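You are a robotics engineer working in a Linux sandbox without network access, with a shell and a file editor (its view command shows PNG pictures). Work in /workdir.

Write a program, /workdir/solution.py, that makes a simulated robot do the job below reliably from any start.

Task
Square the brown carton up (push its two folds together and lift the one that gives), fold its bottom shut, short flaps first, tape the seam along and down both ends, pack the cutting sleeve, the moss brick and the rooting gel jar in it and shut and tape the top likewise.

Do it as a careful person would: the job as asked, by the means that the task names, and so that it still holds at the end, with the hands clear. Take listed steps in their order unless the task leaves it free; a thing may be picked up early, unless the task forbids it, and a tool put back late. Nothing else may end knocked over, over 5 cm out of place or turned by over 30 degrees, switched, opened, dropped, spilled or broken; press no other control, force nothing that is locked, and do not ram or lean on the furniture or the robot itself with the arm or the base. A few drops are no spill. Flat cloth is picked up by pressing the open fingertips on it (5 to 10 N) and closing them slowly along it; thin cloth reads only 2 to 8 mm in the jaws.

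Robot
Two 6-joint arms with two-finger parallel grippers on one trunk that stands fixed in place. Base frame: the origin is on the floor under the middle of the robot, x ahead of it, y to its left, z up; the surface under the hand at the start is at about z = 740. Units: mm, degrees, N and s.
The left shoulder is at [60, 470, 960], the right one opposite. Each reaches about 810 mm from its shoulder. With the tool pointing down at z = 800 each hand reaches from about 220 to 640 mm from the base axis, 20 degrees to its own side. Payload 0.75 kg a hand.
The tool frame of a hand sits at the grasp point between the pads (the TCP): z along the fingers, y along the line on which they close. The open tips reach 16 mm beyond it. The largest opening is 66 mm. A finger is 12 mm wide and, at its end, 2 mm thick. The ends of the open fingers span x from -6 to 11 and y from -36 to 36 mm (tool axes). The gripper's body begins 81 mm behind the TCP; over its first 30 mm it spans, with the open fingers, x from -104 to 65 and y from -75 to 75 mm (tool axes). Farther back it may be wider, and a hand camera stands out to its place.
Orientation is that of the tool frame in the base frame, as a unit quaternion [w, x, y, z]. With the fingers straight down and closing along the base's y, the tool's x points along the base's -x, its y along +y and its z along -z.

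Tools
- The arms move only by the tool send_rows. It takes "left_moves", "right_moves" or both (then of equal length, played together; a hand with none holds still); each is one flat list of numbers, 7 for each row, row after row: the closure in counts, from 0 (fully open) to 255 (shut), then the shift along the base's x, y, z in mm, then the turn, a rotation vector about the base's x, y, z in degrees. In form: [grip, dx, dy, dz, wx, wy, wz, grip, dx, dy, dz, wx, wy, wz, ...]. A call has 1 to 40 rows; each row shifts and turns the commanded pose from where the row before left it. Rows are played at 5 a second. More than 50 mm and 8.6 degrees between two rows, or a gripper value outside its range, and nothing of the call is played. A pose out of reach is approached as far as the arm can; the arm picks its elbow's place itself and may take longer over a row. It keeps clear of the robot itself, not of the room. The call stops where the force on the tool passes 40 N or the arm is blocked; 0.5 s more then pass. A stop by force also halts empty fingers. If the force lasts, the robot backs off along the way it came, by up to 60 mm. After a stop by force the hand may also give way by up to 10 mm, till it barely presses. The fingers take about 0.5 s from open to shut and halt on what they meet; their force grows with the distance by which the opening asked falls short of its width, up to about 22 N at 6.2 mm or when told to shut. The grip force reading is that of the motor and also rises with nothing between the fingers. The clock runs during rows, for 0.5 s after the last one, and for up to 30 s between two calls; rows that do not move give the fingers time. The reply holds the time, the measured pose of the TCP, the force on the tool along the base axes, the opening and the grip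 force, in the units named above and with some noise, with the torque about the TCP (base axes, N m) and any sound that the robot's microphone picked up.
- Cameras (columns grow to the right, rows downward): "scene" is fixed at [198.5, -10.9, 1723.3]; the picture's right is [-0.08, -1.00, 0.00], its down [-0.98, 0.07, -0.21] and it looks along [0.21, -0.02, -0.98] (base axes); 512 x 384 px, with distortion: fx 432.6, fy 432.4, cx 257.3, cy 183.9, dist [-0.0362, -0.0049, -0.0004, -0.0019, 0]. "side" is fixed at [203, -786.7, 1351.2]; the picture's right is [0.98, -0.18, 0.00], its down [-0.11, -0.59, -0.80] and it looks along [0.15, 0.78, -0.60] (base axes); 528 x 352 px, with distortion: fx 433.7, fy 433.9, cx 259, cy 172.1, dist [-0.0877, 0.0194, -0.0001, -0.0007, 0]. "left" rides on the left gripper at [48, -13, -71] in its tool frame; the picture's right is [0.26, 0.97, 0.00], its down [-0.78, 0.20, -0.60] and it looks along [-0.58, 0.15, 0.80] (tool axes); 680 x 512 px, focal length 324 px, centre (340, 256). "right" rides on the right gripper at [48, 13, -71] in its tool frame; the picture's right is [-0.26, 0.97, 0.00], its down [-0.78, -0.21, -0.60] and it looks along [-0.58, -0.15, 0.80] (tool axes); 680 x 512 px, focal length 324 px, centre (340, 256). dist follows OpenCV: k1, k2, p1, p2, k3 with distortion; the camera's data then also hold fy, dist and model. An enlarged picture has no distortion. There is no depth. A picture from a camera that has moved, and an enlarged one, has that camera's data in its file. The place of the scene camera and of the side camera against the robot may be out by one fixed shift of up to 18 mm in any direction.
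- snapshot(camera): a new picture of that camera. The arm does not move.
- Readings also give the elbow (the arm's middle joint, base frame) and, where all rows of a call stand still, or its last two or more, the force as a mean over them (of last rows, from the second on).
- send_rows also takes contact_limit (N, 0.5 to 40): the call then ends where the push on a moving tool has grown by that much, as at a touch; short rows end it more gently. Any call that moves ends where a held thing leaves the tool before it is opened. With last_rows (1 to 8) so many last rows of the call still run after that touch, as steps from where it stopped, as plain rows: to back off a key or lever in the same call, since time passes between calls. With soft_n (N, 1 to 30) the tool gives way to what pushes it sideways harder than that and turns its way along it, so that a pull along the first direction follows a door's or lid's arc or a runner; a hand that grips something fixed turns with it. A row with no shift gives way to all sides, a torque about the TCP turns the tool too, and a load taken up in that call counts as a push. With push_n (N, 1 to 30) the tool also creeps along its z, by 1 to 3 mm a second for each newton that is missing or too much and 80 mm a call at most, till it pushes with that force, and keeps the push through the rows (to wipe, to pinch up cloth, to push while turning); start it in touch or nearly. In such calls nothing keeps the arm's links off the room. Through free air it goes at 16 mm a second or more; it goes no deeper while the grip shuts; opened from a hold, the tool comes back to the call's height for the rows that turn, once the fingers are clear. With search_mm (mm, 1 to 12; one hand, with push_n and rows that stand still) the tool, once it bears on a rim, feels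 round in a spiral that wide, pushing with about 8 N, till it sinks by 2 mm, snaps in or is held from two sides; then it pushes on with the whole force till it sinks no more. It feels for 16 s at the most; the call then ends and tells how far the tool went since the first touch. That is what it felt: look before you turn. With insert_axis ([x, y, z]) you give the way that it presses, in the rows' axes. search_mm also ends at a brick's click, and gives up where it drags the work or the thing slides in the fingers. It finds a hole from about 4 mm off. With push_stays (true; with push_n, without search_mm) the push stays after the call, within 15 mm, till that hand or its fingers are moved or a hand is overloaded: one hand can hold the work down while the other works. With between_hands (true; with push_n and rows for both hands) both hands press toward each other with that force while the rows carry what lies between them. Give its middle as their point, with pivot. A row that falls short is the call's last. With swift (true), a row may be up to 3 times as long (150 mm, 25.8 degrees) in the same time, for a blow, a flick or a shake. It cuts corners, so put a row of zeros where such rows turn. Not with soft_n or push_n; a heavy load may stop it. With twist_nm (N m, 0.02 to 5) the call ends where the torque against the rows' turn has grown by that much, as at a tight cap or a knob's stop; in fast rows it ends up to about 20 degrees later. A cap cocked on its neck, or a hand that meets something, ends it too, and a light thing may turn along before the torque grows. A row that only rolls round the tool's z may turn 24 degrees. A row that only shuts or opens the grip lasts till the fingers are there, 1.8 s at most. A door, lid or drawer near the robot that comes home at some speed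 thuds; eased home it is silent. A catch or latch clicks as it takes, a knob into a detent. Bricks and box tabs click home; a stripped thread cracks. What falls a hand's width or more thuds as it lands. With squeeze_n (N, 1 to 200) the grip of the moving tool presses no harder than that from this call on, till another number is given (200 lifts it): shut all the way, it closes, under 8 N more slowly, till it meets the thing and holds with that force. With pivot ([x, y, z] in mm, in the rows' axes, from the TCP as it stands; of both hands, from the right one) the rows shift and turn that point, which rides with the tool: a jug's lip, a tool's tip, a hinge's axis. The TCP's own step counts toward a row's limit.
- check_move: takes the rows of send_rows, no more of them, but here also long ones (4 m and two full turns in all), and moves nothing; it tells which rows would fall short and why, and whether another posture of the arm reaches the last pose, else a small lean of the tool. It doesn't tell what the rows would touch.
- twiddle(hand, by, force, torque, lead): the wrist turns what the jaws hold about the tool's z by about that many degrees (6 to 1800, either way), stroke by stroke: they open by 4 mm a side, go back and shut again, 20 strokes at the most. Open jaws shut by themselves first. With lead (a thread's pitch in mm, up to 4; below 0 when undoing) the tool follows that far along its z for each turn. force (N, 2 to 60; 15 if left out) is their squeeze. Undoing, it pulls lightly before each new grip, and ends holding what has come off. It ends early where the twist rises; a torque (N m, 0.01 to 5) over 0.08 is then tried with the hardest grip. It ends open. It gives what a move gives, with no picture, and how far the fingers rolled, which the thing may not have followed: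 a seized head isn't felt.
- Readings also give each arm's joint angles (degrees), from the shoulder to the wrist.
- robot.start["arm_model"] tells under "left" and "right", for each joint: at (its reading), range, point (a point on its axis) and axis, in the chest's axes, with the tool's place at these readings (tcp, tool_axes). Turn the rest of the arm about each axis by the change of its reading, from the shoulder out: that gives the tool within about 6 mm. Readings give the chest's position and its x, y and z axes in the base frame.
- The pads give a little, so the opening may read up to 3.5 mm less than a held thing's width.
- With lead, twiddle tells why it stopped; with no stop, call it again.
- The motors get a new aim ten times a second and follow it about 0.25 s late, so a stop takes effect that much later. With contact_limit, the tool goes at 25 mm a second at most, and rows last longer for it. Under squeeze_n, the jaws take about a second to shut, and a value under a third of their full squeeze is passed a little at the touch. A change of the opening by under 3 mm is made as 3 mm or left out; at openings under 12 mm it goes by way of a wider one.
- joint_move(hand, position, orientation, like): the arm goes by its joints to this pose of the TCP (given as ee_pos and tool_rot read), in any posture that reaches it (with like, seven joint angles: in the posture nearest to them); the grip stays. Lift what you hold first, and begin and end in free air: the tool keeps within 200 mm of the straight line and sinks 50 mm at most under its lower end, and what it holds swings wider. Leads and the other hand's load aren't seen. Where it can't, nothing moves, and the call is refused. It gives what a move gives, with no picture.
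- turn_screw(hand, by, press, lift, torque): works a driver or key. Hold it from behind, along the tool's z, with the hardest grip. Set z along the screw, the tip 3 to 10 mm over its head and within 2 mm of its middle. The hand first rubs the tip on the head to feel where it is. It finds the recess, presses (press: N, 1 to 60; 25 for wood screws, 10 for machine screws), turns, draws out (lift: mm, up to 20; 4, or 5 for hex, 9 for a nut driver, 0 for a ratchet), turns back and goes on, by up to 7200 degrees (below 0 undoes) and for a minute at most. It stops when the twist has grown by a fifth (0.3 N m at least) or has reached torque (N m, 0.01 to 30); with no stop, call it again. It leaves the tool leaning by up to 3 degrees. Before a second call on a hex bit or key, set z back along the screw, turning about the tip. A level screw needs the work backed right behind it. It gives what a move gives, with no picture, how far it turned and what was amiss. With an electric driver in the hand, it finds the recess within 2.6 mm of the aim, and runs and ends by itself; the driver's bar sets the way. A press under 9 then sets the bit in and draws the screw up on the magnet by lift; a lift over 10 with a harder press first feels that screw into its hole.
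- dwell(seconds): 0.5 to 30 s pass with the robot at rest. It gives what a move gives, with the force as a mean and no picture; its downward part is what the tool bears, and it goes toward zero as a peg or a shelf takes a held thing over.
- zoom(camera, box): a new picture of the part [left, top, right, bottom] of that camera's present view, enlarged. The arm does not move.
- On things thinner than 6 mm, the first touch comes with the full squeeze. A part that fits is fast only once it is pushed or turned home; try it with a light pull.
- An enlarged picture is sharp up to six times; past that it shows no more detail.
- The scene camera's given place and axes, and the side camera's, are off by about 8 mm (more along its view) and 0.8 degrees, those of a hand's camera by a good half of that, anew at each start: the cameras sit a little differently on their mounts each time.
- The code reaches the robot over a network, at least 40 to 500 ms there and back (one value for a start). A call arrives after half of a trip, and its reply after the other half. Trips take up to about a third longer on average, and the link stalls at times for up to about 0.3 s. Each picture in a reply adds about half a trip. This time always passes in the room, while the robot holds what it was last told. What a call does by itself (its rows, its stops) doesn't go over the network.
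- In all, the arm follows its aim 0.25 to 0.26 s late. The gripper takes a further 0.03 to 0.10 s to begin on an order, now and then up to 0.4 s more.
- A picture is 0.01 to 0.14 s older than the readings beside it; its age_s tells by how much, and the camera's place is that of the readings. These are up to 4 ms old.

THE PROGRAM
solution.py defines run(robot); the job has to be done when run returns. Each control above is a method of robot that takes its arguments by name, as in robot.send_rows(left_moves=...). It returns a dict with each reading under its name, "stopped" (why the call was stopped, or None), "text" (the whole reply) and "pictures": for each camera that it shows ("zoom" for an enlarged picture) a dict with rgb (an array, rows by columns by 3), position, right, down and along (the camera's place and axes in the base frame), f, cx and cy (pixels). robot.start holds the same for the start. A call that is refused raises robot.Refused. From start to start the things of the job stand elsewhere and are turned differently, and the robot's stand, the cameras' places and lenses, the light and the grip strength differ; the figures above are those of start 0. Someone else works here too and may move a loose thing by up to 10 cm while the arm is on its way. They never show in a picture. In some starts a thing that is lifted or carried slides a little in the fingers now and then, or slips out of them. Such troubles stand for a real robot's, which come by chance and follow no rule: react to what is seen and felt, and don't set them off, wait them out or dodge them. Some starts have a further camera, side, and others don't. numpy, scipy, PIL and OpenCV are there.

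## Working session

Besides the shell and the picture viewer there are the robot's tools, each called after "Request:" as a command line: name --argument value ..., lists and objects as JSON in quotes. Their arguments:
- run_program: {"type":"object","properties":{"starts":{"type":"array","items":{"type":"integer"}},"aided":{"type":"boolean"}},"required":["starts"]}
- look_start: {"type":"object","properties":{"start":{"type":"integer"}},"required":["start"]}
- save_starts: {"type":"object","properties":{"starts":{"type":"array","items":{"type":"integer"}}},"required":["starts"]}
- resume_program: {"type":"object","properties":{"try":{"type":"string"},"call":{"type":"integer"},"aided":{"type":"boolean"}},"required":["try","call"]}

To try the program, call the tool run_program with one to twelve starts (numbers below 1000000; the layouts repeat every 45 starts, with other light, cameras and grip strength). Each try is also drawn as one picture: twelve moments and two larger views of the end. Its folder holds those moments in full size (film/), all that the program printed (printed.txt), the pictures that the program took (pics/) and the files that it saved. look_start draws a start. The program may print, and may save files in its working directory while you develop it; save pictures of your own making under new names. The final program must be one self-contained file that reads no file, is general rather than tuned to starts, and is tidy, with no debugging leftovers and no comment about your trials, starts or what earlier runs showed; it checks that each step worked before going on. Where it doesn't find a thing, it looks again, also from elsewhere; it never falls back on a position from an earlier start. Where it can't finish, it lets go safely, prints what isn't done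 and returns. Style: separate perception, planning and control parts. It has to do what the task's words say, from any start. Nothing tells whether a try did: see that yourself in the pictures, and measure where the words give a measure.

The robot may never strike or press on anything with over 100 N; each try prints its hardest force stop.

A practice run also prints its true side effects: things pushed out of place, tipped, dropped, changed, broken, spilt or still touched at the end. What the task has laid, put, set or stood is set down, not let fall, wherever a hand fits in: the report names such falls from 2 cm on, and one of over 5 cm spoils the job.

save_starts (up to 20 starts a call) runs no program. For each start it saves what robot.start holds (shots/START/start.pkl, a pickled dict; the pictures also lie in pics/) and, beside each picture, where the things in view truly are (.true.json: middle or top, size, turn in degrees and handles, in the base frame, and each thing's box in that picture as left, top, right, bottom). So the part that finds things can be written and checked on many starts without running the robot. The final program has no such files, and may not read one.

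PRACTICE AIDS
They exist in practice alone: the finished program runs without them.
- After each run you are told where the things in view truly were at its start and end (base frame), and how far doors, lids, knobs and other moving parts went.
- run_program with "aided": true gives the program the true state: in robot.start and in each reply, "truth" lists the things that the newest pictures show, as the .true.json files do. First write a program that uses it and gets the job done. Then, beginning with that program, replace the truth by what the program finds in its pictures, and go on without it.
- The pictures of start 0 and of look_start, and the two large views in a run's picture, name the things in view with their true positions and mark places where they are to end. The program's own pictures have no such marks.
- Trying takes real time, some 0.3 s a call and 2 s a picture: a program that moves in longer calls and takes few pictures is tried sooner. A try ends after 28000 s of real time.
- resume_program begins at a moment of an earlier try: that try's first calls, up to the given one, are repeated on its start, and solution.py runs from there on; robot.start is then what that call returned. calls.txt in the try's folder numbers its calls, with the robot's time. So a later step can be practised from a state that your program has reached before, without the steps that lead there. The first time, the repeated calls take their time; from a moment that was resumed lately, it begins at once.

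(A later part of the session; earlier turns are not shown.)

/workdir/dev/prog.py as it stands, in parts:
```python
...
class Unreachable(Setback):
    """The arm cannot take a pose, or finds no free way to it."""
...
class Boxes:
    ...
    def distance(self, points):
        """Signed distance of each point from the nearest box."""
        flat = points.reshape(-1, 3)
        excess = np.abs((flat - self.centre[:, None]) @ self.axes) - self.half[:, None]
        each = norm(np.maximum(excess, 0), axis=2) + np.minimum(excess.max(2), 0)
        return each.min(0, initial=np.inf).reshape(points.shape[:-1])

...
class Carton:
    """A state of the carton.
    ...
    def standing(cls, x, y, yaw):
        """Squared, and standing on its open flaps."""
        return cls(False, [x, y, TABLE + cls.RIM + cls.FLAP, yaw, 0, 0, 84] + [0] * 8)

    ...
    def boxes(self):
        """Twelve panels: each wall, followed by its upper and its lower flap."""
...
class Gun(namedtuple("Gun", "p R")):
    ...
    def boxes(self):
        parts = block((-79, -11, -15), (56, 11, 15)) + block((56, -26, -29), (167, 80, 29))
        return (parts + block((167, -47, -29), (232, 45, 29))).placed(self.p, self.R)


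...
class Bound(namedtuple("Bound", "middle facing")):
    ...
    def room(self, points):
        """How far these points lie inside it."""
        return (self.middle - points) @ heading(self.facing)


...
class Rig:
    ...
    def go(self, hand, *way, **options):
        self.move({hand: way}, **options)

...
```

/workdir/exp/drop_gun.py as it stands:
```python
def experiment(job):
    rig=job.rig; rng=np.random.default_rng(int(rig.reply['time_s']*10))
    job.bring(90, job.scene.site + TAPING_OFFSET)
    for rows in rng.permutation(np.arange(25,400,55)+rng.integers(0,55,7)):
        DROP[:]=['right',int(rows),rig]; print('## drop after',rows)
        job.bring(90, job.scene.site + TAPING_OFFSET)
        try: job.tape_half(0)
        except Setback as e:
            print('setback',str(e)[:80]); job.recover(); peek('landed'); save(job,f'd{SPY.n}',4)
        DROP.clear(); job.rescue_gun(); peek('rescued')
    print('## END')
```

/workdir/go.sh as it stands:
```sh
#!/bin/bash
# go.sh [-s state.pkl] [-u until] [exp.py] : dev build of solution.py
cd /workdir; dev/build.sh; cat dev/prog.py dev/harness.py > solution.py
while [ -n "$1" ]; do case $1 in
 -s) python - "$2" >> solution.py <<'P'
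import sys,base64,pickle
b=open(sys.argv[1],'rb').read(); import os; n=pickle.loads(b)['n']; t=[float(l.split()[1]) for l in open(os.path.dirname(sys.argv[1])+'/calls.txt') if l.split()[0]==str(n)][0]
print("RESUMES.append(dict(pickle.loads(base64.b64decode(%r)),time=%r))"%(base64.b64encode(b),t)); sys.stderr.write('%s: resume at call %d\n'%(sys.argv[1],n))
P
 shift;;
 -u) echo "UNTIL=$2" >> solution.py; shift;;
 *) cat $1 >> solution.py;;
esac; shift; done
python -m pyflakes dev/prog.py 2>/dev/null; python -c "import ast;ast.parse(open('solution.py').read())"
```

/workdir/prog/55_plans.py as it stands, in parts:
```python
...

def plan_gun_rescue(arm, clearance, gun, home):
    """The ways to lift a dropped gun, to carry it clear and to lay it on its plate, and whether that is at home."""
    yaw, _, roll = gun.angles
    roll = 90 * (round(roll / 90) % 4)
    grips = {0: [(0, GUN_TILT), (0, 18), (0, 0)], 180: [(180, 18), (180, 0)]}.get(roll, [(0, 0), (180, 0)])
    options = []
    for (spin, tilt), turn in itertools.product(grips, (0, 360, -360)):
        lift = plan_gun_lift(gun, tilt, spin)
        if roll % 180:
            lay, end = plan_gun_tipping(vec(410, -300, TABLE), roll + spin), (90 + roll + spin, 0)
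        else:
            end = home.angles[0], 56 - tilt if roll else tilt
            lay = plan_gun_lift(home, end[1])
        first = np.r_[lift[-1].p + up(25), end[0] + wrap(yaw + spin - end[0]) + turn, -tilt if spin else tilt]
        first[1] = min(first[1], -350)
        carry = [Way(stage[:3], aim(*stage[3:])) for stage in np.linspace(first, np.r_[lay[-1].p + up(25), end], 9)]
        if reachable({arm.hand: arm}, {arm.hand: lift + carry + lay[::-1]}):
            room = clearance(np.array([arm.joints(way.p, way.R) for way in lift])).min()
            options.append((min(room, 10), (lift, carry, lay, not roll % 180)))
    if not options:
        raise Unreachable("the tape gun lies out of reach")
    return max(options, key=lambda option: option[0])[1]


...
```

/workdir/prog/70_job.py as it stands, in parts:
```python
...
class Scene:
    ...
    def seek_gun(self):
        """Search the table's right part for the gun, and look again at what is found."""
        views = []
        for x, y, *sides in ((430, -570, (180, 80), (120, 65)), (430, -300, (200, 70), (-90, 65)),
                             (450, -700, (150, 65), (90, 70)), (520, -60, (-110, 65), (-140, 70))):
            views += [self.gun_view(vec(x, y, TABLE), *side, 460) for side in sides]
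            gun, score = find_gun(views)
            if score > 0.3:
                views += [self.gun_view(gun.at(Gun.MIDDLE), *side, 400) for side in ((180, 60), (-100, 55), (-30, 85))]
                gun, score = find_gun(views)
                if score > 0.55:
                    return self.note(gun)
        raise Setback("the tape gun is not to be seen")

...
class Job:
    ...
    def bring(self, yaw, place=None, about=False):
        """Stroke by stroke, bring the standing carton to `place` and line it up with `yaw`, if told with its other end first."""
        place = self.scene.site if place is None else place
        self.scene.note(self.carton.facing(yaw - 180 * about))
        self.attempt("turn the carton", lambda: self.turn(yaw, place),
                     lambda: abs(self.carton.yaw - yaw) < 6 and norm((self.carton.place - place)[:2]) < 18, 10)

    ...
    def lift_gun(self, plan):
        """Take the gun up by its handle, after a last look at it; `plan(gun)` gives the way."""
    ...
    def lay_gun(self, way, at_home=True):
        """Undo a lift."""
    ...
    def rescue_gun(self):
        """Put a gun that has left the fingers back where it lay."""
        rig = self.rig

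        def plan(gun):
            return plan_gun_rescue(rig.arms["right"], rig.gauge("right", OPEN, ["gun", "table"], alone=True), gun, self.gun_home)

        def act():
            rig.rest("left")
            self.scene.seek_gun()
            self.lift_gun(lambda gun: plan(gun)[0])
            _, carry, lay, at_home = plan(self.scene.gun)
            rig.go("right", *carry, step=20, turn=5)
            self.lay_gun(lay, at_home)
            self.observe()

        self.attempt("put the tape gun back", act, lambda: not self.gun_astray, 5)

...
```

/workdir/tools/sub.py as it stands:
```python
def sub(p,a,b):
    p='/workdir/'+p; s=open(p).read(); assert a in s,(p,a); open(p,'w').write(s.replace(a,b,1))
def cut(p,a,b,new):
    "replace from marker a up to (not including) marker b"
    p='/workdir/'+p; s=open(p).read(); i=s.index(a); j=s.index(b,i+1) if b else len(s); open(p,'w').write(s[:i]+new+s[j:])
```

```bash
cd /workdir && cut -c1-220 runs/102_start21/log.txt
```

```text
[279] > turn 90
[289] EST 0 [371.5 -37.3 866.3 137.7  87.4] [54.6 95.1 53.3 94.2] 0.77
[289] > turn 90
[302] EST 0 [371.9 -39.8 865.9  89.7  89.6] [53.5 95.1 53.1 94.2] 0.74
## drop after 118
[302] > tape_half 0
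[303] > lift_gun
[308] gun [ 303.8 -608.8  769. ] [26. -0.  0.] 0.92 err [-2.2  1.3  0. ]
[327] held [ 3.5 -1.5 18. ] [ 42.3 -33.5 231.5] 0.92 true [ 5.4  0.3 16.6] [ 42.7 -32.  230.3]
[332] held [ 3.5 -1.5 17.8] [ 41.3 -33.5 231.5] 0.91 true [ 4.5  1.1 16.4] [ 42.5 -31.9 229.9]
[335] held [ 1.  -1.5 20.3] [ 41.3 -33.5 233.5] 0.86 true [ 5.6  1.2 17.4] [ 42.5 -33.9 230.7]
[337] DROPPED at [ 365. -209. 1163.] -> [ 368. -270. 1150.]
setback stopped in row 17 (right hand): the held thing left the tool; INJECTED
[337] > recover
[346] EST 0 [373.3 -29.1 866.4  90.6  89.4] [91.1 95.1 91.4 94.2] 0.73
[347] landed | TRUE babof=91 carton[450, -26, 866] y91 t90 sleeve[555, 264, 759] y-91 t0 fbof=90 lbof=96 brick[471, 253, 756] y0 t0 gun[263, -295, 798] y-63 t25 rbof=97 jar[380, 251, 760] y-32 t0
[356] gun [ 230.6 -220.8  769. ] [-72.6  -0.    0. ] 0.68 err [  9.6   4.2 -29. ]
[356] gun [ 238.4 -219.3  813.3] [-78.2  12.3 -19.5] 0.82 err [ 8.5  4.9 -7.9]
[362] gun [ 229.7 -222.1  769. ] [-72.  -0.   0.] 0.65 err [  9.5   3.4 -29. ]
[362] gun [ 212.5 -239.4  827.5] [-63.   19.5 -16.5] 0.86 err [-0.5 -1.1 -2.4]
[362] > lift_gun
[365] gun [ 214.  -241.4  827.5] [-63.   19.5 -16.5] 0.97 err [ 1.  -3.1 -2.4]
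Trying to put the tape gun back: the right hand does not get to where it is sent.
[372] > recover
[381] EST 0 [372.4 -29.3 867.1  90.4  89.5] [90.  95.1 90.1 94.2] 0.68
[390] gun [ 213.1 -231.7  769. ] [-62.7  -0.    0. ] 0.68 err [  4.    1.5 -28. ]
[390] gun [ 204.1 -245.5  821.2] [-56.7  19.8  -5.2] 0.85 err [-1.7 -1.9 -4.9]
[396] gun [ 230.7 -221.6  769. ] [-72.6  -0.    0. ] 0.63 err [  9.7   3.4 -28. ]
[396] gun [ 213.9 -239.6  826.3] [-63.   19.9 -15. ] 0.87 err [ 1.  -1.1 -2.7]
[396] > lift_gun
[401] gun [ 215.5 -241.1  826.3] [-63.6  19.9 -15. ] 0.97 err [ 2.  -3.1 -2.7]
[422] EST 0 [372.8 -28.8 866.7  90.5  89.5] [90.4 95.1 90.  94.2] 0.69
[423] rescued | TRUE babof=91 carton[450, -26, 866] y91 t90 sleeve[555, 264, 759] y-91 t0 fbof=90 lbof=96 brick[471, 253, 756] y0 t0 rbof=97 jar[380, 251, 760] y-32 t0
## drop after 383
[423] > tape_half 0
[424] > lift_gun
[427] gun [ 311.  -609.1  769. ] [26.3 -0.   0. ] 0.92 err [-0.2  2.3  0. ]
[448] held [ 4.5 -1.5 17. ] [ 43.3 -33.5 230.5] 0.91 true [ 4.4  1.3 15.3] [ 44.8 -34.9 227.9]
[452] held [ 4.  -1.5 16.6] [ 43.3 -33.5 230. ] 0.91 true [ 4.8  0.6 14.7] [ 45.1 -32.7 227.8]
[458] held [ 3.  -1.5 19.8] [ 43.3 -33.5 233. ] 0.86 true [ 5.6 -0.1 14.9] [ 45.7 -33.  228. ]
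[464] > return_gun
[475] EST 0 [373.3 -28.2 866.5  90.   89.4] [90.8 95.1 91.6 94.2] 0.67
[476] rescued | TRUE babof=91 carton[450, -26, 866] y90 t90 sleeve[555, 264, 759] y-91 t0 fbof=90 lbof=96 brick[471, 253, 756] y0 t0 rbof=98 jar[380, 251, 760] y-32 t0
## drop after 271
[476] > tape_half 0
[477] > lift_gun
[482] gun [ 311.1 -617.8  769. ] [26.9 -0.   0. ] 0.91 err [-0.7  1.3  0. ]
[499] held [ 2.5 -1.5 16.2] [ 42.3 -33.5 229.5] 0.91 true [ 3.9  0.3 14.8] [ 42.4 -33.7 228.1]
[503] held [ 3.  -1.5 17.6] [ 42.3 -33.5 231. ] 0.9 true [ 3.9  0.8 15.1] [ 43.5 -35.4 227.7]
[506] held [ 6.  -1.5 17.4] [ 44.3 -33.5 231. ] 0.88 true [ 5.3  0.3 15. ] [ 45.2 -32.3 228.2]
[512] > return_gun
[514] DROPPED at [ 373. -510. 1005.] -> [ 379. -419. 1119.]
setback stopped in row 8 (right hand): the held thing left the tool; INJECTED
[514] > recover
[523] EST 0 [379.6  13.3 867.4  85.6  89.5] [90.  95.1 90.8 94.2] 0.67
[524] landed | TRUE babof=91 carton[457, 10, 866] y86 t90 sleeve[555, 264, 759] y-91 t0 fbof=90 lbof=96 brick[471, 253, 756] y0 t0 gun[277, -107, 789] y-66 t90 rbof=98 jar[380, 251, 760] y-32 t0
[533] gun [198.2  60.3 769. ] [-63.  -0. 180.] 0.51 err [-56.4  89.1 -20. ]
[533] gun [241.7 -17.7 760.9] [-59.7 -16.8 -59.3] 0.68 err [ 15.6  25.2 -19.4]
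[539] gun [232.9 -15.3 769. ] [-52.3  -0.    0. ] 0.27 err [ 21.3  40.6 -20. ]
[539] gun [244.2 -35.7 777.8] [-63.9 -22.2 -70.5] 0.57 err [10.   2.9  3.9]
[539] > lift_gun
[542] gun [243.5 -37.  777.8] [-64.2 -22.2 -70.5] 0.83 err [8.9 1.4 3.9]
[544] STOPPED stopped in row 1 (right hand): the force on the tool passed its limit at 42 N (the readings are from after the stop); the commanded pose is now the measured one
Trying to put the tape gun back: stopped in row 1 (right hand): the force on the tool passed its limit at 42 N (the readings are from after the stop); the commanded pose is now the measured one.
[544] > recover
[553] EST 0 [394.4  15.3 868.8  87.9  89.5] [89.7 95.1 90.8 94.2] 0.63
[562] gun [191.6  63.4 769. ] [-61.2  -0.  180. ] 0.51 err [-60.4  92.8 -20. ]
[562] gun [240.2 -13.8 754. ] [-60.9 -15.9 -75. ] 0.65 err [  9.1  25.3 -29.4]
[568] gun [217.8  -5.8 769. ] [133.4  -0.    0. ] 0.29 err [-126.6  150.3  -20. ]
[568] gun [245.5 -36.4 778.1] [-62.7 -21.6 -67.5] 0.56 err [13.5  3.4  3.6]
[568] > lift_gun
[573] gun [244.1 -39.9 778.1] [-65.7 -21.6 -67.5] 0.67 err [ 8.5 -2.2  3.6]
Trying to put the tape gun back: the right hand does not get to where it is sent.
[578] > recover
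[587] EST 0 [398.6  15.7 865.8  88.   89.3] [90.4 95.1 91.  94.2] 0.66
[596] gun [159.8  42.3 769. ] [-44.2  -0.  180. ] 0.52 err [-69.9  82.1 -20. ]
[596] gun [232.4 -25.2 770. ] [-46.   -8.4 -82.5] 0.42 err [ 16.3  26.  -24.7]
[602] gun [230.2 -18.5 769. ] [132.8  -0.    0. ] 0.35 err [-113.6  138.3  -20. ]
[602] gun [244.  -36.9 778. ] [-63.  -22.2 -70.5] 0.53 err [10.9  2.4  4.1]
[606] gun [230.2 -18.5 769. ] [132.8  -0.    0. ] 0.35 err [-113.6  138.3  -20. ]
[606] gun [244.  -36.9 778. ] [-63.  -22.2 -70.5] 0.53 err [10.9  2.4  4.1]
[612] gun [229.7 -18.2 769. ] [134.  -0.   0.] 0.29 err [-115.1  137.2  -20. ]
[612] gun [244.1 -37.1 778.2] [-63.  -22.8 -67.5] 0.53 err [11.7  2.8  5.5]
[616] gun [229.7 -18.2 769. ] [134.  -0.   0.] 0.29 err [-115.1  137.2  -20. ]
[616] gun [244.  -37.1 777.1] [-62.7 -22.2 -68.3] 0.53 err [11.8  2.8  3.5]
[622] gun [225.7 -14.  769. ] [134.3  -0.    0. ] 0.28 err [-119.4  141.   -20. ]
[622] gun [243.3 -36.7 778.7] [-63.6 -22.8 -67.5] 0.53 err [10.2  2.8  6. ]
Trying to put the tape gun back: the tape gun is not to be seen.
[622] > recover
[630] EST 0 [396.7  14.4 867.9  87.8  89.5] [90.3 95.1 90.7 94.2] 0.64
[639] gun [164.3  45.8 769. ] [-45.7  -0.  180. ] 0.49 err [-67.3  84.5 -20. ]
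[639] gun [238.9  -2.  742.9] [-59.2 -13.8 -63. ] 0.7 err [ 12.7  40.4 -42.2]
[645] gun [236.4 -18.3 769. ] [-53.2  -0.    0. ] 0.2 err [ 23.9  36.7 -20. ]
[645] gun [244.5 -37.1 777. ] [-63.6 -22.5 -72. ] 0.52 err [10.3  1.5  3.4]
[649] gun [236.4 -18.3 769. ] [-53.2  -0.    0. ] 0.2 err [ 23.9  36.7 -20. ]
[649] gun [244.5 -37.1 777. ] [-63.6 -22.5 -72. ] 0.52 err [10.3  1.5  3.4]
[655] gun [240.3 -22.6 769. ] [-54.  -0.   0.] 0.16 err [ 27.1  31.5 -20. ]
[655] gun [243.2 -36.2 778.7] [-63.6 -22.8 -67.5] 0.52 err [10.   3.2  6. ]
[659] gun [225.1 -13.2 769. ] [133.7  -0.    0. ] 0.26 err [-119.5  142.5  -20. ]
[659] gun [243.2 -36.2 778.7] [-63.6 -22.8 -67.5] 0.52 err [10.   3.2  6. ]
[665] gun [225.3 -13.8 769. ] [134.  -0.   0.] 0.24 err [-119.5  141.6  -20. ]
[665] gun [243.6 -37.1 776.8] [-63.  -22.5 -69. ] 0.52 err [10.8  2.5  3.5]
Trying to put the tape gun back: the tape gun is not to be seen.
[665] > recover
[673] EST 0 [397.8  15.6 868.1  87.9  89.4] [90.7 95.1 91.1 94.2] 0.67
[682] gun [194.2  63.8 769. ] [-63.  -0. 180.] 0.48 err [-60.3  92.6 -20. ]
[682] gun [239.5 -17.5 760.1] [-59.2 -18.  -60. ] 0.66 err [ 13.8  25.9 -18.5]
[688] gun [219.8  -8.5 769. ] [134.  -0.   0.] 0.36 err [-125.1  146.9  -20. ]
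[688] gun [243.4 -35.8 778.1] [-63.6 -22.5 -67.5] 0.54 err [10.3  3.6  5. ]
[692] gun [219.8  -8.5 769. ] [134.  -0.   0.] 0.36 err [-125.1  146.9  -20. ]
[692] gun [243.4 -35.8 778.1] [-63.6 -22.5 -67.5] 0.54 err [10.3  3.6  5. ]
[698] gun [220.4  -9.4 769. ] [134.  -0.   0.] 0.3 err [-124.4  146.   -20. ]
[698] gun [244.4 -36.1 776.2] [-63.  -22.5 -68.3] 0.53 err [11.8  3.6  3. ]
[702] gun [220.4  -9.4 769. ] [134.  -0.   0.] 0.3 err [-124.4  146.   -20. ]
[702] gun [243.7 -36.2 777.8] [-63.  -23.1 -67.5] 0.53 err [11.2  3.8  5.5]
[708] gun [215.9  -3.9 769. ] [134.  -0.   0.] 0.28 err [-128.9  151.5  -20. ]
[708] gun [244.5 -36.1 776.1] [-63.  -22.5 -67.5] 0.53 err [12.1  3.7  3. ]
Trying to put the tape gun back: the tape gun is not to be seen.
[708] > recover
[716] EST 0 [397.9  15.  868.2  87.9  89.4] [91.  95.1 91.2 94.2] 0.66
## FAILED
Traceback (most recent call last):
  File "solution.py", line 2589, in run
    if 'experiment' in globals() and R: return experiment(job)
  File "solution.py", line 2614, in experiment
    DROP.clear(); job.rescue_gun(); peek('rescued')
  File "solution.py", line 2379, in rescue_gun
    self.attempt("put the tape gun back", act, lambda: not self.gun_astray, 5)
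  File "solution.py", line 2053, in attempt
    raise GiveUp(f"could not {what}")
<run_path>.GiveUp: could not put the tape gun back
[717] error | TRUE babof=91 batf=-1 carton[474, 15, 866] y88 t90 sleeve[555, 264, 759] y-91 t0 fbof=90 lbof=95 brick[471, 253, 756] y0 t0 gun[277, -107, 789] y-66 t90 rbof=97 jar[380, 251, 760] y-32 t0
```

View /workdir/runs/102_start21/film.png

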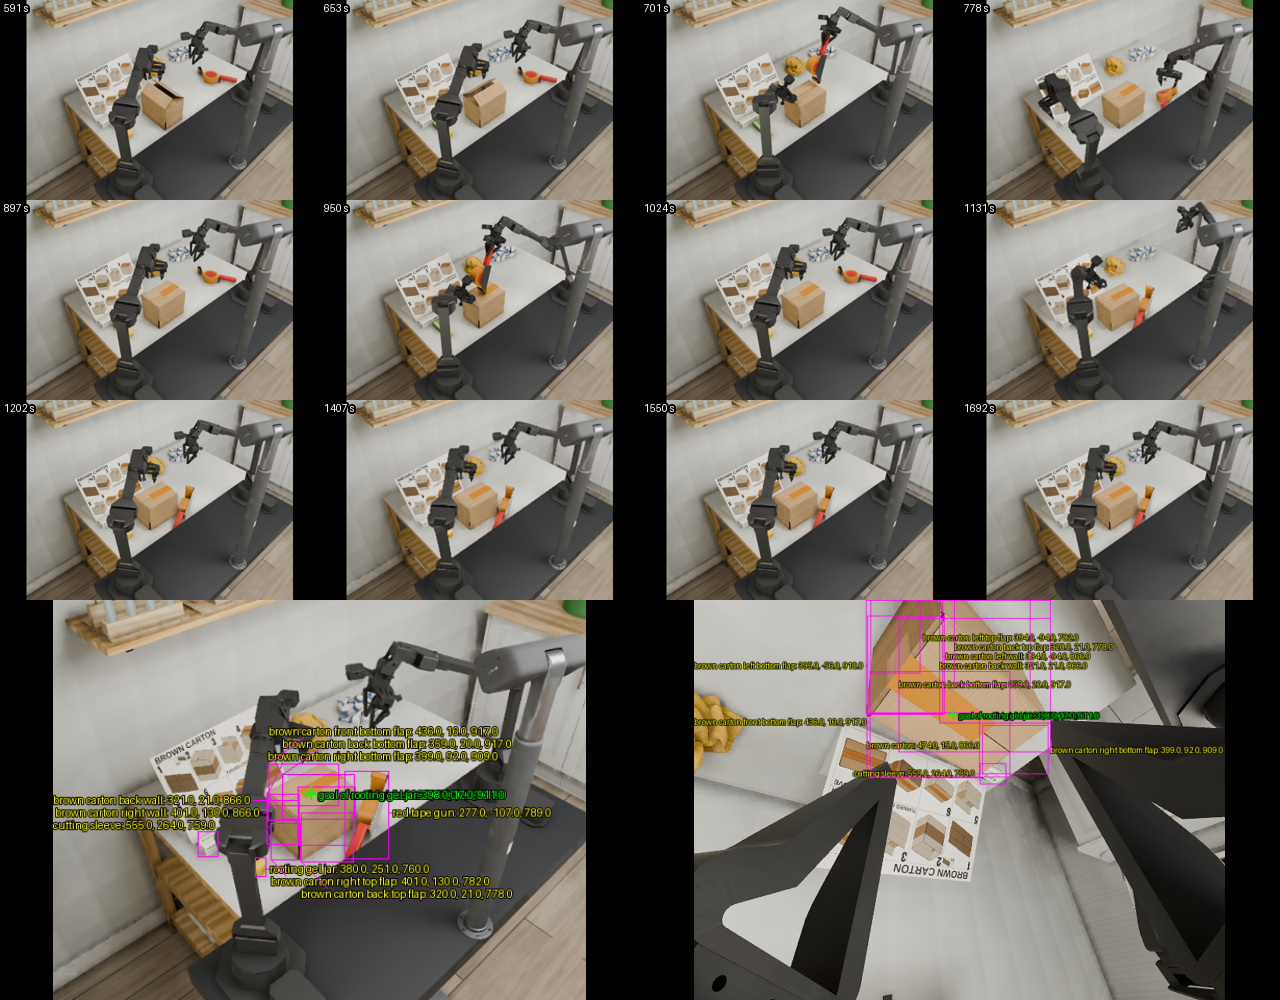

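```bash
cd /workdir && grep -l "left the tool" runs/*/log.txt | tail -30; for f in runs/09*/log.txt; do grep -H -B3 -A3 "Trying.*left the tool" $f | cut -c1-230; done | tail -60
```

```text
runs/049_start43/log.txt
runs/068_start21/log.txt
runs/069_start21/log.txt
runs/071_start21/log.txt
runs/072_start21/log.txt
runs/081_start4/log.txt
runs/090_start10/log.txt
runs/090_start28/log.txt
runs/090_start33/log.txt
runs/098_start39/log.txt
runs/098_start8/log.txt
runs/099_start13/log.txt
runs/099_start39/log.txt
runs/099_start4/log.txt
runs/099_start41/log.txt
runs/099_start8/log.txt
runs/100_start21/log.txt
runs/101_start41/log.txt
runs/102_start21/log.txt
runs/090_start33/log.txt-[873] > fetch_gun
runs/090_start33/log.txt-[877] gun [ 376.4 -555.3  769. ] -11.5 0.94 err [ 1.4 -0.5  0. ]
runs/090_start33/log.txt-[883] STOPPED stopped in row 6 (right hand): the held thing left the tool; the commanded pose is now the measured one
runs/090_start33/log.txt:Trying to tape the seam: stopped in row 6 (right hand): the held thing left the tool; the commanded pose is now the measured one.
runs/090_start33/log.txt-[883] > recover
runs/090_start33/log.txt-[892] EST 0 [374.8 -40.1 793.5  90.2  90.3] [89.2 92.5 90.  93.8] 0.59
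runs/090_start33/log.txt-[894] bare 105
runs/098_start39/log.txt-[124] > put_aside rooting gel jar
runs/098_start39/log.txt-[126] jar [422.5 100.  740. ] 0.0 0.8 err [-0.2 -0.6] 86.4 z 760.0 tilt 0
runs/098_start39/log.txt-[131] STOPPED stopped in row 6 (left hand): the held thing left the tool; the commanded pose is now the measured one
runs/098_start39/log.txt:Trying to put the rooting gel jar aside: stopped in row 6 (left hand): the held thing left the tool; the commanded pose is now the measured one.
runs/098_start39/log.txt-[131] > recover
runs/098_start39/log.txt-Getting clear: the left hand does not get to where it is sent.
runs/098_start39/log.txt-[140] OFF left q [47. 31. 66. 28. 58. 41.] goal [48. 34. 52. 20. 65. 50.]
runs/098_start8/log.txt-[124] > put_aside rooting gel jar
runs/098_start8/log.txt-[129] jar [380.5  90.  740. ] 0.0 0.83 err [0.7 1.7] 71.4 z 760.0 tilt 0
runs/098_start8/log.txt-[134] STOPPED stopped in row 6 (left hand): the held thing left the tool; the commanded pose is now the measured one
runs/098_start8/log.txt:Trying to put the rooting gel jar aside: stopped in row 6 (left hand): the held thing left the tool; the commanded pose is now the measured one.
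runs/098_start8/log.txt-[134] > recover
runs/098_start8/log.txt-Getting clear: the left hand does not get to where it is sent.
runs/098_start8/log.txt-[143] OFF left q [64. 27. 67.  7. 73. 10.] goal [64. 28. 57.  5. 76. 11.]
runs/099_start13/log.txt-[447] > fetch_gun
runs/099_start13/log.txt-[450] gun [ 297.3 -625.1  769. ] 12.0 0.94 err [3.4 2.4 0. ]
runs/099_start13/log.txt-[460] STOPPED stopped in row 13 (right hand): the held thing left the tool; the commanded pose is now the measured one
runs/099_start13/log.txt:Trying to tape the seam: stopped in row 13 (right hand): the held thing left the tool; the commanded pose is now the measured one.
runs/099_start13/log.txt-[460] > recover
runs/099_start13/log.txt-[469] EST 0 [372.8 -41.5 869.   90.3  89.7] [90.  96.5 90.5 96.5] 0.67 ERR [-2.2 -0.7  3.   0.9  0. ] [-0.7  0.6 -0.1  0.2]
runs/099_start13/log.txt-[471] bare 129
runs/099_start8/log.txt-[328] held [ 1.5 -1.5 24.4] [ 42.3 -33.5 237.5] 0.9 true [ 7.  -0.2 19.2] [ 43.4 -35.8 232.5]
runs/099_start8/log.txt-[332] held [ 1.5 -1.5 25.2] [ 41.3 -33.5 238.5] 0.85 true [ 8.7 -0.3 20.2] [ 43.5 -36.6 233.7]
runs/099_start8/log.txt-[335] STOPPED stopped in row 28 (right hand): the held thing left the tool; the commanded pose is now the measured one
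runs/099_start8/log.txt:Trying to tape the seam: stopped in row 28 (right hand): the held thing left the tool; the commanded pose is now the measured one.
runs/099_start8/log.txt-[335] > recover
runs/099_start8/log.txt-[340] OFF left q [57.  2. 66.  6. 89.  5.] goal [55.  0. 73.  8. 87.  3.]
runs/099_start8/log.txt-[345] EST 0 [369.6 -40.1 866.4  89.2  90.8] [90.1 96.2 89.6 96.9] 0.68
```

```bash
cd /workdir && PYTHONPATH=tools python - <<'E'
from sub import *
sub('prog/55_plans.py','''    """The ways to lift a dropped gun, to carry it clear and to lay it on its plate, and whether that is at home."""
''','''    """The rescue that leaves the hand the most room."""
''')
sub('prog/55_plans.py','''def plan_gun_rescue(''','''class Rescue(namedtuple("Rescue", "room lift carry lay at_home")):
    """The ways to lift a dropped gun, to carry it clear and to lay it on its plate."""


def plan_gun_rescue(''')
sub('prog/55_plans.py','''            options.append((min(room, 10), (lift, carry, lay, not roll % 180)))
    if not options:
        raise Unreachable("the tape gun lies out of reach")
    return max(options, key=lambda option: option[0])[1]
''','''            options.append(Rescue(min(room, 10), lift, carry, lay, not roll % 180))
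    if not options:
        raise Unreachable("the tape gun lies out of reach")
    return max(options, key=lambda rescue: rescue.room)


def plan_giving_way(gun, site, bounds):
    """The place for the standing carton, near the site, that is farthest from the gun's handle."""
    places = [site + (x, y, 0) for x in (0, 35, 70) for y in (-60, 0, 45) if not x or bounds[2].room(site + (x, y, 0)) > 100]
    return max(places, key=lambda place: Carton.standing(*place[:2], 90).boxes().distance(gun.p))
''')
sub('prog/70_job.py','''            self.scene.seek_gun()
            self.lift_gun(lambda gun: plan(gun)[0])
            _, carry, lay, at_home = plan(self.scene.gun)
            rig.go("right", *carry, step=20, turn=5)
            self.lay_gun(lay, at_home)
''','''            if plan(scene.seek_gun()).room < -3:
                self.bring(90, plan_giving_way(scene.gun, scene.site, scene.bounds))
            self.lift_gun(lambda gun: plan(gun).lift)
            rescue = plan(scene.gun)
            rig.go("right", *rescue.carry, step=20, turn=5)
            self.lay_gun(rescue.lay, rescue.at_home)
''')
sub('prog/70_job.py','''        """Put a gun that has left the fingers back where it lay."""
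        rig = self.rig
''','''        """Put a gun that has left the fingers back where it lay."""
        rig, scene = self.rig, self.scene
''')
sub('prog/70_job.py',"if score > 0.55:","if score > 0.45:")
E
./go.sh -s runs/099_start21/st_03.pkl -s runs/099_start41/st_03.pkl -s runs/099_start7/st_03.pkl -s runs/099_start4/st_03.pkl exp/drop_gun.py
```

```text
runs/099_start21/st_03.pkl: resume at call 279
runs/099_start41/st_03.pkl: resume at call 290
runs/099_start7/st_03.pkl: resume at call 294
runs/099_start4/st_03.pkl: resume at call 283
```

Request:
resume_program --try "099_start41" --call 290 --aided true

```text
start 41: the program ran to its end; ended at 1772 s after 473 calls; force stops 1, the hardest at 44 N; side effects: tape gun on the floor; picture: runs/103_start41/film.png
truly, at the start (base frame, mm): brown carton middle [456.0, -228.0, 742.0], turned -93.0 degrees; cutting sleeve middle [601.0, 27.0, 759.0], turned -80.0 degrees; brown carton inside top [411.0, -226.0, 818.0], turned -93.0 degrees; moss brick middle [494.0, 57.0, 756.0], turned -91.0 degrees; rooting gel jar middle [418.0, 47.0, 760.0], turned -66.0 degrees; brown carton back bottom flap middle [360.0, -373.0, 751.0], turned to 0.0 degrees (shut 90.0, open 0.0); brown carton front bottom flap middle [367.0, -223.0, 742.0], turned to 0.0 degrees (shut 90.0, open 0.0); brown carton left bottom flap middle [373.0, -189.0, 748.0], turned to 0.0 degrees (shut 90.0, open 0.0); brown carton back wall middle [448.0, -378.0, 751.0], turned to 178.0 degrees (shut 90.0, open 0.0); brown carton left wall middle [458.0, -193.0, 748.0], turned to 2.0 degrees (shut 90.0, open 0.0); brown carton right bottom flap middle [362.0, -408.0, 744.0], turned to -0.0 degrees (shut 90.0, open 0.0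); brown carton right wall middle [447.0, -413.0, 744.0], turned to 2.0 degrees (shut 90.0, open 0.0); brown carton back top flap middle [537.0, -382.0, 751.0], turned to 0.0 degrees (shut 90.0, open 0.0); brown carton front top flap middle [545.0, -232.0, 742.0], turned to 0.0 degrees (shut 90.0, open 0.0); brown carton left top flap middle [543.0, -197.0, 748.0], turned to 0.0 degrees (shut 90.0, open 0.0); brown carton right top flap middle [531.0, -417.0, 744.0], turned to -0.0 degrees (shut 90.0, open 0.0)
truly, at the end (base frame, mm): brown carton middle [291.0, -76.0, 866.0], turned -90.0 degrees; cutting sleeve middle [573.0, 249.0, 759.0], turned -1.0 degrees; brown carton inside top [367.0, -77.0, 911.0], turned -90.0 degrees; moss brick middle [441.0, 248.0, 756.0], turned 1.0 degrees; rooting gel jar middle [354.0, 246.0, 760.0], turned -9.0 degrees; brown carton left bottom flap middle [368.0, -2.0, 910.0], turned to 94.6 degrees (shut 90.0, open 0.0); brown carton right bottom flap middle [366.0, -150.0, 908.0], turned to 97.1 degrees (shut 90.0, open 0.0); brown carton front bottom flap middle [329.0, -76.0, 917.0], turned to 90.7 degrees (shut 90.0, open 0.0); brown carton left wall middle [368.0, 36.0, 866.0], turned to 90.7 degrees (shut 90.0, open 0.0); brown carton back bottom flap middle [406.0, -75.0, 917.0], turned to 90.4 degrees (shut 90.0, open 0.0); brown carton right wall middle [367.0, -187.0, 866.0], turned to 90.7 degrees (shut 90.0, open 0.0); brown carton back wall middle [444.0, -75.0, 866.0], turned to 89.3 degrees (shut 90.0, open 0.0); brown carton left top flap middle [368.0, 36.0, 781.0], turned to -0.0 degrees (shut 90.0, open 0.0); brown carton right top flap middle [367.0, -187.0, 782.0], turned to 1.3 degrees (shut 90.0, open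 0.0); brown carton front top flap middle [293.0, -76.0, 778.0], turned to 4.1 degrees (shut 90.0, open 0.0); brown carton back top flap middle [445.0, -75.0, 778.0], turned to -0.3 degrees (shut 90.0, open 0.0)
truly, parts that move: brown carton back bottom flap turns from 90 (shut) to 0 (open) degrees: 0 at the start, 0 to 90.4 on the way, 90.4 at the end; brown carton front bottom flap turns from 90 (shut) to 0 (open) degrees: 0 at the start, 0 to 90.7 on the way, 90.7 at the end; brown carton left bottom flap turns from 90 (shut) to 0 (open) degrees: 0 at the start, 0 to 94.8 on the way, 94.6 at the end; brown carton back wall turns from 90 (shut) to 0 (open) degrees: 178 at the start, 87.7 to 178 on the way, 89.3 at the end; brown carton left wall turns from 90 (shut) to 0 (open) degrees: 2 at the start, 2 to 92.3 on the way, 90.7 at the end; brown carton right bottom flap turns from 90 (shut) to 0 (open) degrees: -0 at the start, -0 to 97.6 on the way, 97.1 at the end; brown carton right wall turns from 90 (shut) to 0 (open) degrees: 2 at the start, 2 to 92.3 on the way, 90.7 at the end; brown carton back top flap turns from 90 (shut) to 0 (open) degrees: 0 at the start, -0.6 to 2.1 on the way, -0.3 at the end
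```

Request:
resume_program --try "099_start7" --call 294 --aided true

```text
start 7: the program ran to its end; ended at 1117 s after 181 calls; force stops 0; side effects: none; picture: runs/104_start7/film.png
truly, at the start (base frame, mm): brown carton middle [388.0, -233.0, 742.0], turned -113.0 degrees; cutting sleeve middle [513.0, 70.0, 759.0], turned -112.0 degrees; brown carton inside top [347.0, -216.0, 818.0], turned -113.0 degrees; moss brick middle [419.0, 42.0, 756.0], turned -90.0 degrees; rooting gel jar middle [328.0, 83.0, 760.0], turned -78.0 degrees; brown carton back top flap middle [412.0, -406.0, 751.0], turned to 0.0 degrees (shut 90.0, open 0.0); brown carton back wall middle [330.0, -372.0, 751.0], turned to 178.0 degrees (shut 90.0, open 0.0); brown carton front top flap middle [470.0, -268.0, 742.0], turned to 0.0 degrees (shut 90.0, open 0.0); brown carton left top flap middle [480.0, -234.0, 748.0], turned to 0.0 degrees (shut 90.0, open 0.0); brown carton left wall middle [402.0, -201.0, 748.0], turned to 2.0 degrees (shut 90.0, open 0.0); brown carton right top flap middle [395.0, -437.0, 744.0], turned to -0.0 degrees (shut 90.0, open 0.0); brown carton right wall middle [316.0, -404.0, 744.0], turned to 2.0 degrees (shut 90.0, open 0.0); brown carton back bottom flap middle [248.0, -337.0, 751.0], turned to 0.0 degrees (shut 90.0, open 0.0); brown carton front bottom flap middle [306.0, -199.0, 742.0], turned to 0.0 degrees (shut 90.0, open 0.0); brown carton left bottom flap middle [323.0, -168.0, 748.0], turned to 0.0 degrees (shut 90.0, open 0.0); brown carton right bottom flap middle [238.0, -371.0, 744.0], turned to -0.0 degrees (shut 90.0, open 0.0)
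truly, at the end (base frame, mm): brown carton middle [445.0, -48.0, 866.0], turned 89.0 degrees; cutting sleeve middle [546.0, 257.0, 759.0], turned -91.0 degrees; brown carton inside top [368.0, -46.0, 911.0], turned 89.0 degrees; moss brick middle [459.0, 244.0, 756.0], turned -2.0 degrees; rooting gel jar middle [372.0, 239.0, 760.0], turned -48.0 degrees; brown carton right bottom flap middle [369.0, 28.0, 910.0], turned to 94.3 degrees (shut 90.0, open 0.0); brown carton left bottom flap middle [367.0, -120.0, 911.0], turned to 93.6 degrees (shut 90.0, open 0.0); brown carton back bottom flap middle [329.0, -45.0, 917.0], turned to 90.6 degrees (shut 90.0, open 0.0); brown carton front bottom flap middle [407.0, -47.0, 917.0], turned to 90.3 degrees (shut 90.0, open 0.0); brown carton right wall middle [370.0, 66.0, 866.0], turned to 89.6 degrees (shut 90.0, open 0.0); brown carton left wall middle [366.0, -158.0, 866.0], turned to 89.6 degrees (shut 90.0, open 0.0); brown carton back wall middle [291.0, -44.0, 866.0], turned to 90.4 degrees (shut 90.0, open 0.0); brown carton right top flap middle [370.0, 66.0, 782.0], turned to 0.0 degrees (shut 90.0, open 0.0); brown carton left top flap middle [366.0, -158.0, 782.0], turned to -0.0 degrees (shut 90.0, open 0.0); brown carton back top flap middle [292.0, -44.0, 778.0], turned to 0.7 degrees (shut 90.0, open 0.0); brown carton front top flap middle [445.0, -48.0, 778.0], turned to 0.1 degrees (shut 90.0, open 0.0)
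truly, parts that move: brown carton back top flap turns from 90 (shut) to 0 (open) degrees: 0 at the start, -0.9 to 2.4 on the way, 0.7 at the end; brown carton back wall turns from 90 (shut) to 0 (open) degrees: 178 at the start, 45 to 178 on the way, 90.4 at the end; brown carton front top flap turns from 90 (shut) to 0 (open) degrees: 0 at the start, -0.7 to 1.8 on the way, 0.1 at the end; brown carton left top flap turns from 90 (shut) to 0 (open) degrees: 0 at the start, 0 to 0 on the way, -0 at the end; brown carton left wall turns from 90 (shut) to 0 (open) degrees: 2 at the start, 2 to 135 on the way, 89.6 at the end; brown carton right top flap turns from 90 (shut) to 0 (open) degrees: -0 at the start, -0 to -0 on the way, 0 at the end; brown carton right wall turns from 90 (shut) to 0 (open) degrees: 2 at the start, 2 to 135 on the way, 89.6 at the end; brown carton back bottom flap turns from 90 (shut) to 0 (open) degrees: 0 at the start, -1.4 to 90.6 on the way, 90.6 at the end
```

```bash
cd /workdir && for r in 103_start41 104_start7; do grep -v "held \[\|EST\|> \(tape_half\|lift_gun\|return_gun\)" runs/$r/log.txt | sed 's/TRUE.*\(gun\[[^]]*\] y[-0-9]* t[0-9]*\).*/\1/; s/TRUE.*//' | cut -c1-150; done
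```

```text
[290] > turn 90
[303] > turn 90
## drop after 402
[321] gun [ 440.7 -644.8  769. ] [22.4 -0.   0. ] 0.95 err [3.4 1.7 0. ]
[368] rescued | 
## drop after 207
[372] gun [ 444.7 -644.5  769. ] [23. -0.  0.] 0.94 err [3.9 2.7 0. ]
[402] DROPPED at [ 363. -402.  948.] -> [ 379. -401.  939.]
setback stopped in row 20 (right hand): the held thing left the tool; INJECTED
[402] > recover
[412] landed | gun[375, -265, 786] y89 t90
[417] gun [ 367.6 -339.8  769. ] [82.7 -0.   0. ] 0.93 err [ -6.    6.7 -17. ]
[423] gun [ 363.8 -329.   769. ] [ 92.2  -0.  180. ] 0.34 err [ 12.4  16.5 -17. ]
[423] gun [ 365.7 -338.1  761.7] [89.  -6.6 90. ] 0.78 err [0.9 4.1 2.8]
[426] gun [ 365.7 -331.1  761.7] [89.  -6.6 90. ] 0.95 err [ 0.9 11.1  2.8]
[450] gun [ 403.3 -568.5  769. ] [74.6 -0.   0. ] 0.83 err [0.4 4.  0. ]
[450] gun [ 406.7 -567.5  755.5] [ 74.3  -7.2 -10.5] 0.84 err [ 4.5  4.7 -6.5]
[456] gun [ 402.9 -569.2  769. ] [74. -0.  0.] 0.81 err [0.9 3.2 0. ]
[456] gun [ 403.8 -567.8  766.8] [74.   1.2 -3. ] 0.83 err [ 1.8  4.6 -4.9]
[461] gun [ 402.7 -570.8  769. ] [74.6 -0.   0. ] 0.93 err [-0.1  1.7  0. ]
[482] rescued | 
## drop after 327
[482] > turn 90
[498] gun [ 442.7 -642.   769. ] [23. -0.  0.] 0.94 err [0.9 1.2 0. ]
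[535] DROPPED at [ 585. -582. 1047.] -> [ 470. -645.  883.]
setback stopped in row 25 (right hand): the held thing left the tool; INJECTED
[535] > recover
[545] landed | 
[550] gun [ 443.3 -642.4  769. ] [10.5 -0.   0. ] 0.83 err [3.3 1.9 0. ]
[550] gun [ 447.2 -643.8  761.2] [10.7  3.9  6. ] 0.85 err [  7.    0.7 -11.5]
[556] gun [ 442.3 -643.   769. ] [10.5 -0.   0. ] 0.83 err [2.2 1.3 0. ]
[556] gun [ 443.6 -642.7  768.2] [10.8  1.5  0.7] 0.85 err [ 3.3  2.  -2.7]
[561] gun [ 442.3 -643.   769. ] [10.5 -0.   0. ] 0.95 err [2.2 1.3 0. ]
[581] rescued | 
## drop after 174
[586] gun [ 443.9 -643.3  769. ] [23.3 -0.   0. ] 0.95 err [3.8 2.2 0. ]
[618] DROPPED at [ 373. -346. 1088.] -> [ 387. -407. 1000.]
setback stopped in row 28 (right hand): the held thing left the tool; INJECTED
[618] > recover
[628] landed | 
[637] gun [329.8 -77.8 769. ] [ 74.  -0. 180.] 0.81 err [  -3.8  254.  -273. ]
[637] gun [ 323.5 -101.5  813.7] [  80.     6.  -157.5] 0.74 err [ -19.4  233.1 -243.6]
[643] gun [347.8 -72.1 769. ] [60.9 -0.   0. ] 0.22 err [  -1.5  266.2 -273. ]
[643] gun [376.8 -25.1 703.4] [ 47.2 -72.  157.5] 0.01 err [  28.4  235.9 -259.1]
[647] gun [347.8 -72.1 769. ] [60.9 -0.   0. ] 0.22 err [  -1.5  266.2 -273. ]
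[647] gun [376.8 -25.1 703.4] [ 47.2 -72.  157.5] 0.01 err [  28.4  235.9 -259.1]
[651] gun [334.  -80.1 769. ] [69.7 -0.   0. ] 0.0 err [ -27.7  261.  -273. ]
[651] gun [376.9 -30.2 706.3] [-97.2 -78.   42. ] 0.2 err [  16.3  221.5 -253.7]
Trying to put the tape gun back: the tape gun is not to be seen.
[651] > recover
[669] gun [321.9 -76.1 769. ] [ 80.  -0. 180.] 0.21 err [ -19.5  259.4 -273. ]
[669] gun [323.1 -96.1 810.5] [  80.   -0. -165.] 0.21 err [ -18.9  239.5 -236.1]
[673] gun [321.9 -76.1 769. ] [ 80.  -0. 180.] 0.21 err [ -19.5  259.4 -273. ]
[673] gun [323.1 -96.1 810.5] [  80.   -0. -165.] 0.21 err [ -18.9  239.5 -236.1]
[677] gun [321.9 -76.1 769. ] [ 80.  -0. 180.] 0.21 err [ -19.5  259.4 -273. ]
[677] gun [323.1 -96.1 810.5] [  80.   -0. -165.] 0.21 err [ -18.9  239.5 -236.1]
Trying to put the tape gun back: the tape gun is not to be seen.
[677] > recover
[691] gun [1248.5  -86.   769. ] [-180.   -0.    0.] 0.25 err [ 794.   154.6 -273. ]
[691] gun [ 912.1 -186.   923.4] [-74.   45.  -86.3] 0.72 err [ 552.4   29.7 -188.7]
Trying to put the tape gun back: the right camera finds no place to look from.
[691] > recover
[709] gun [324.2 -67.7 769. ] [ 80.  -0. 180.] 0.09 err [ -17.3  267.8 -273. ]
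[709] gun [338.5 -93.6 806.6] [ 66.  -0. 180.] 0.09 err [  14.7  231.9 -235.4]
[713] gun [324.2 -67.7 769. ] [ 80.  -0. 180.] 0.09 err [ -17.3  267.8 -273. ]
[713] gun [338.5 -93.6 806.6] [ 66.  -0. 180.] 0.09 err [  14.7  231.9 -235.4]
[717] gun [324.2 -67.7 769. ] [ 80.  -0. 180.] 0.09 err [ -17.3  267.8 -273. ]
[717] gun [330.2 -99.5 818.9] [  74.    6. -165.] 0.09 err [  -4.2  231.5 -236.2]
Trying to put the tape gun back: the tape gun is not to be seen.
[717] > recover
[735] gun [337.3 -76.9 769. ] [ 68.  -0. 180.] 0.65 err [  11.1  250.4 -273. ]
[735] gun [ 323.2 -104.   816.4] [  80.    6. -165.] 0.69 err [ -19.   230.7 -238.7]
[741] gun [375.5 -76.5 769. ] [64.8 -0.   0. ] 0.0 err [  20.7  263.3 -273. ]
[741] gun [341.6 -77.7 761.4] [64.  -1.2 -1.5] 0.6 err [ -12.   261.8 -279.4]
[741] > turn 90
[753] STOPPED stopped in row 19 (right hand): the force on the tool passed its limit at 44 N (the readings are from after the stop); the commanded pos
Trying to put the tape gun back: stopped in row 19 (right hand): the force on the tool passed its limit at 44 N (the readings are from after the stop)
[753] > recover
## FAILED
Traceback (most recent call last):
  File "solution.py", line 2600, in run
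    if 'experiment' in globals() and R: return experiment(job)
  File "solution.py", line 2625, in experiment
    DROP.clear(); job.rescue_gun(); peek('rescued')
  File "solution.py", line 2390, in rescue_gun
    self.attempt("put the tape gun back", act, lambda: not self.gun_astray, 5)
  File "solution.py", line 2063, in attempt
    raise GiveUp(f"could not {what}")
<run_path>.GiveUp: could not put the tape gun back
[763] error | 
[294] > turn 90
[307] > turn 90
## drop after 314
[326] gun [ 334.5 -634.4  769. ] [-16.8  -0.    0. ] 0.95 err [ 1.5 -0.4  0. ]
[369] DROPPED at [ 489. -683. 1054.] -> [ 484. -683.  988.]
setback stopped in row 6 (right hand): the held thing left the tool; INJECTED
[369] > recover
[379] landed | 
[384] gun [ 335.  -706.9  769. ] [-15.2  -0.    0. ] 0.58 err [  8.1  -4.5 -20. ]
[384] gun [ 328.7 -702.   775. ] [ -4.4 -20.1 -91.5] 0.92 err [ 0.9 -2.3 -2.8]
[390] gun [ 335.  -703.8  769. ] [-10.5  -0.    0. ] 0.08 err [  8.2   5.5 -20. ]
[390] gun [ 329.9 -701.1  777.2] [ -3.6 -22.5 -90.8] 0.64 err [ 1.6 -0.   2.8]
Trying to put the tape gun back: the tape gun lies out of reach.
[390] > recover
[403] gun [ 332.3 -707.7  769. ] [-14.  -0.   0.] 0.57 err [  5.5  -3.5 -20. ]
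[403] gun [ 329.9 -702.9  774.8] [ -5.4 -19.2 -90. ] 0.92 err [ 2.2 -4.1 -4.4]
[409] gun [ 337.6 -703.5  769. ] [-10.2  -0.    0. ] 0.08 err [ 10.7   6.3 -20. ]
[409] gun [ 329.1 -701.1  776.2] [ -3.3 -22.5 -90.8] 0.64 err [0.8 0.4 1.8]
Trying to put the tape gun back: the tape gun lies out of reach.
[409] > recover
[422] gun [ 334.4 -706.6  769. ] [-14.9  -0.    0. ] 0.58 err [  7.5  -3.7 -20. ]
[422] gun [ 329.2 -702.9  773.7] [ -2.  -24.3 -93. ] 0.93 err [ 0.5 -0.1  1.9]
[428] gun [ 336.9 -704.3  769. ] [-11.  -0.   0.] 0.09 err [ 10.1   4.2 -20. ]
[428] gun [ 328.8 -701.4  776.1] [ -3.3 -22.2 -91.5] 0.64 err [ 0.6 -0.1  1.3]
Trying to put the tape gun back: the tape gun lies out of reach.
[428] > recover
[441] gun [ 332.9 -705.9  769. ] [-15.  -0.   0.] 0.58 err [  6.   -3.2 -20. ]
[441] gun [ 329.9 -702.6  775.1] [ -5.  -19.5 -90. ] 0.91 err [ 2.1 -3.3 -3.7]
[447] gun [ 333.4 -705.1  769. ] [-10.2  -0.    0. ] 0.08 err [  6.5   4.6 -20. ]
[447] gun [ 329.1 -701.   777.5] [ -3.  -21.6 -90. ] 0.64 err [1.1 1.2 1.7]
Trying to put the tape gun back: the tape gun lies out of reach.
[447] > recover
[460] gun [ 332.1 -705.3  769. ] [-15.  -0.   0.] 0.57 err [  5.2  -2.5 -20. ]
[460] gun [ 329.5 -703.4  774.4] [ -6.  -17.7 -90. ] 0.91 err [ 1.9 -5.5 -6.9]
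[466] gun [ 335.  -704.5  769. ] [-10.5  -0.    0. ] 0.07 err [  8.1   4.8 -20. ]
[466] gun [ 328.1 -701.2  777.2] [ -3.  -22.5 -90. ] 0.63 err [-0.1  1.1  2.8]
Trying to put the tape gun back: the tape gun lies out of reach.
[466] > recover
## FAILED
Traceback (most recent call last):
  File "solution.py", line 2600, in run
    if 'experiment' in globals() and R: return experiment(job)
  File "solution.py", line 2625, in experiment
    DROP.clear(); job.rescue_gun(); peek('rescued')
  File "solution.py", line 2390, in rescue_gun
    self.attempt("put the tape gun back", act, lambda: not self.gun_astray, 5)
  File "solution.py", line 2063, in attempt
    raise GiveUp(f"could not {what}")
<run_path>.GiveUp: could not put the tape gun back
[475] error | 
```

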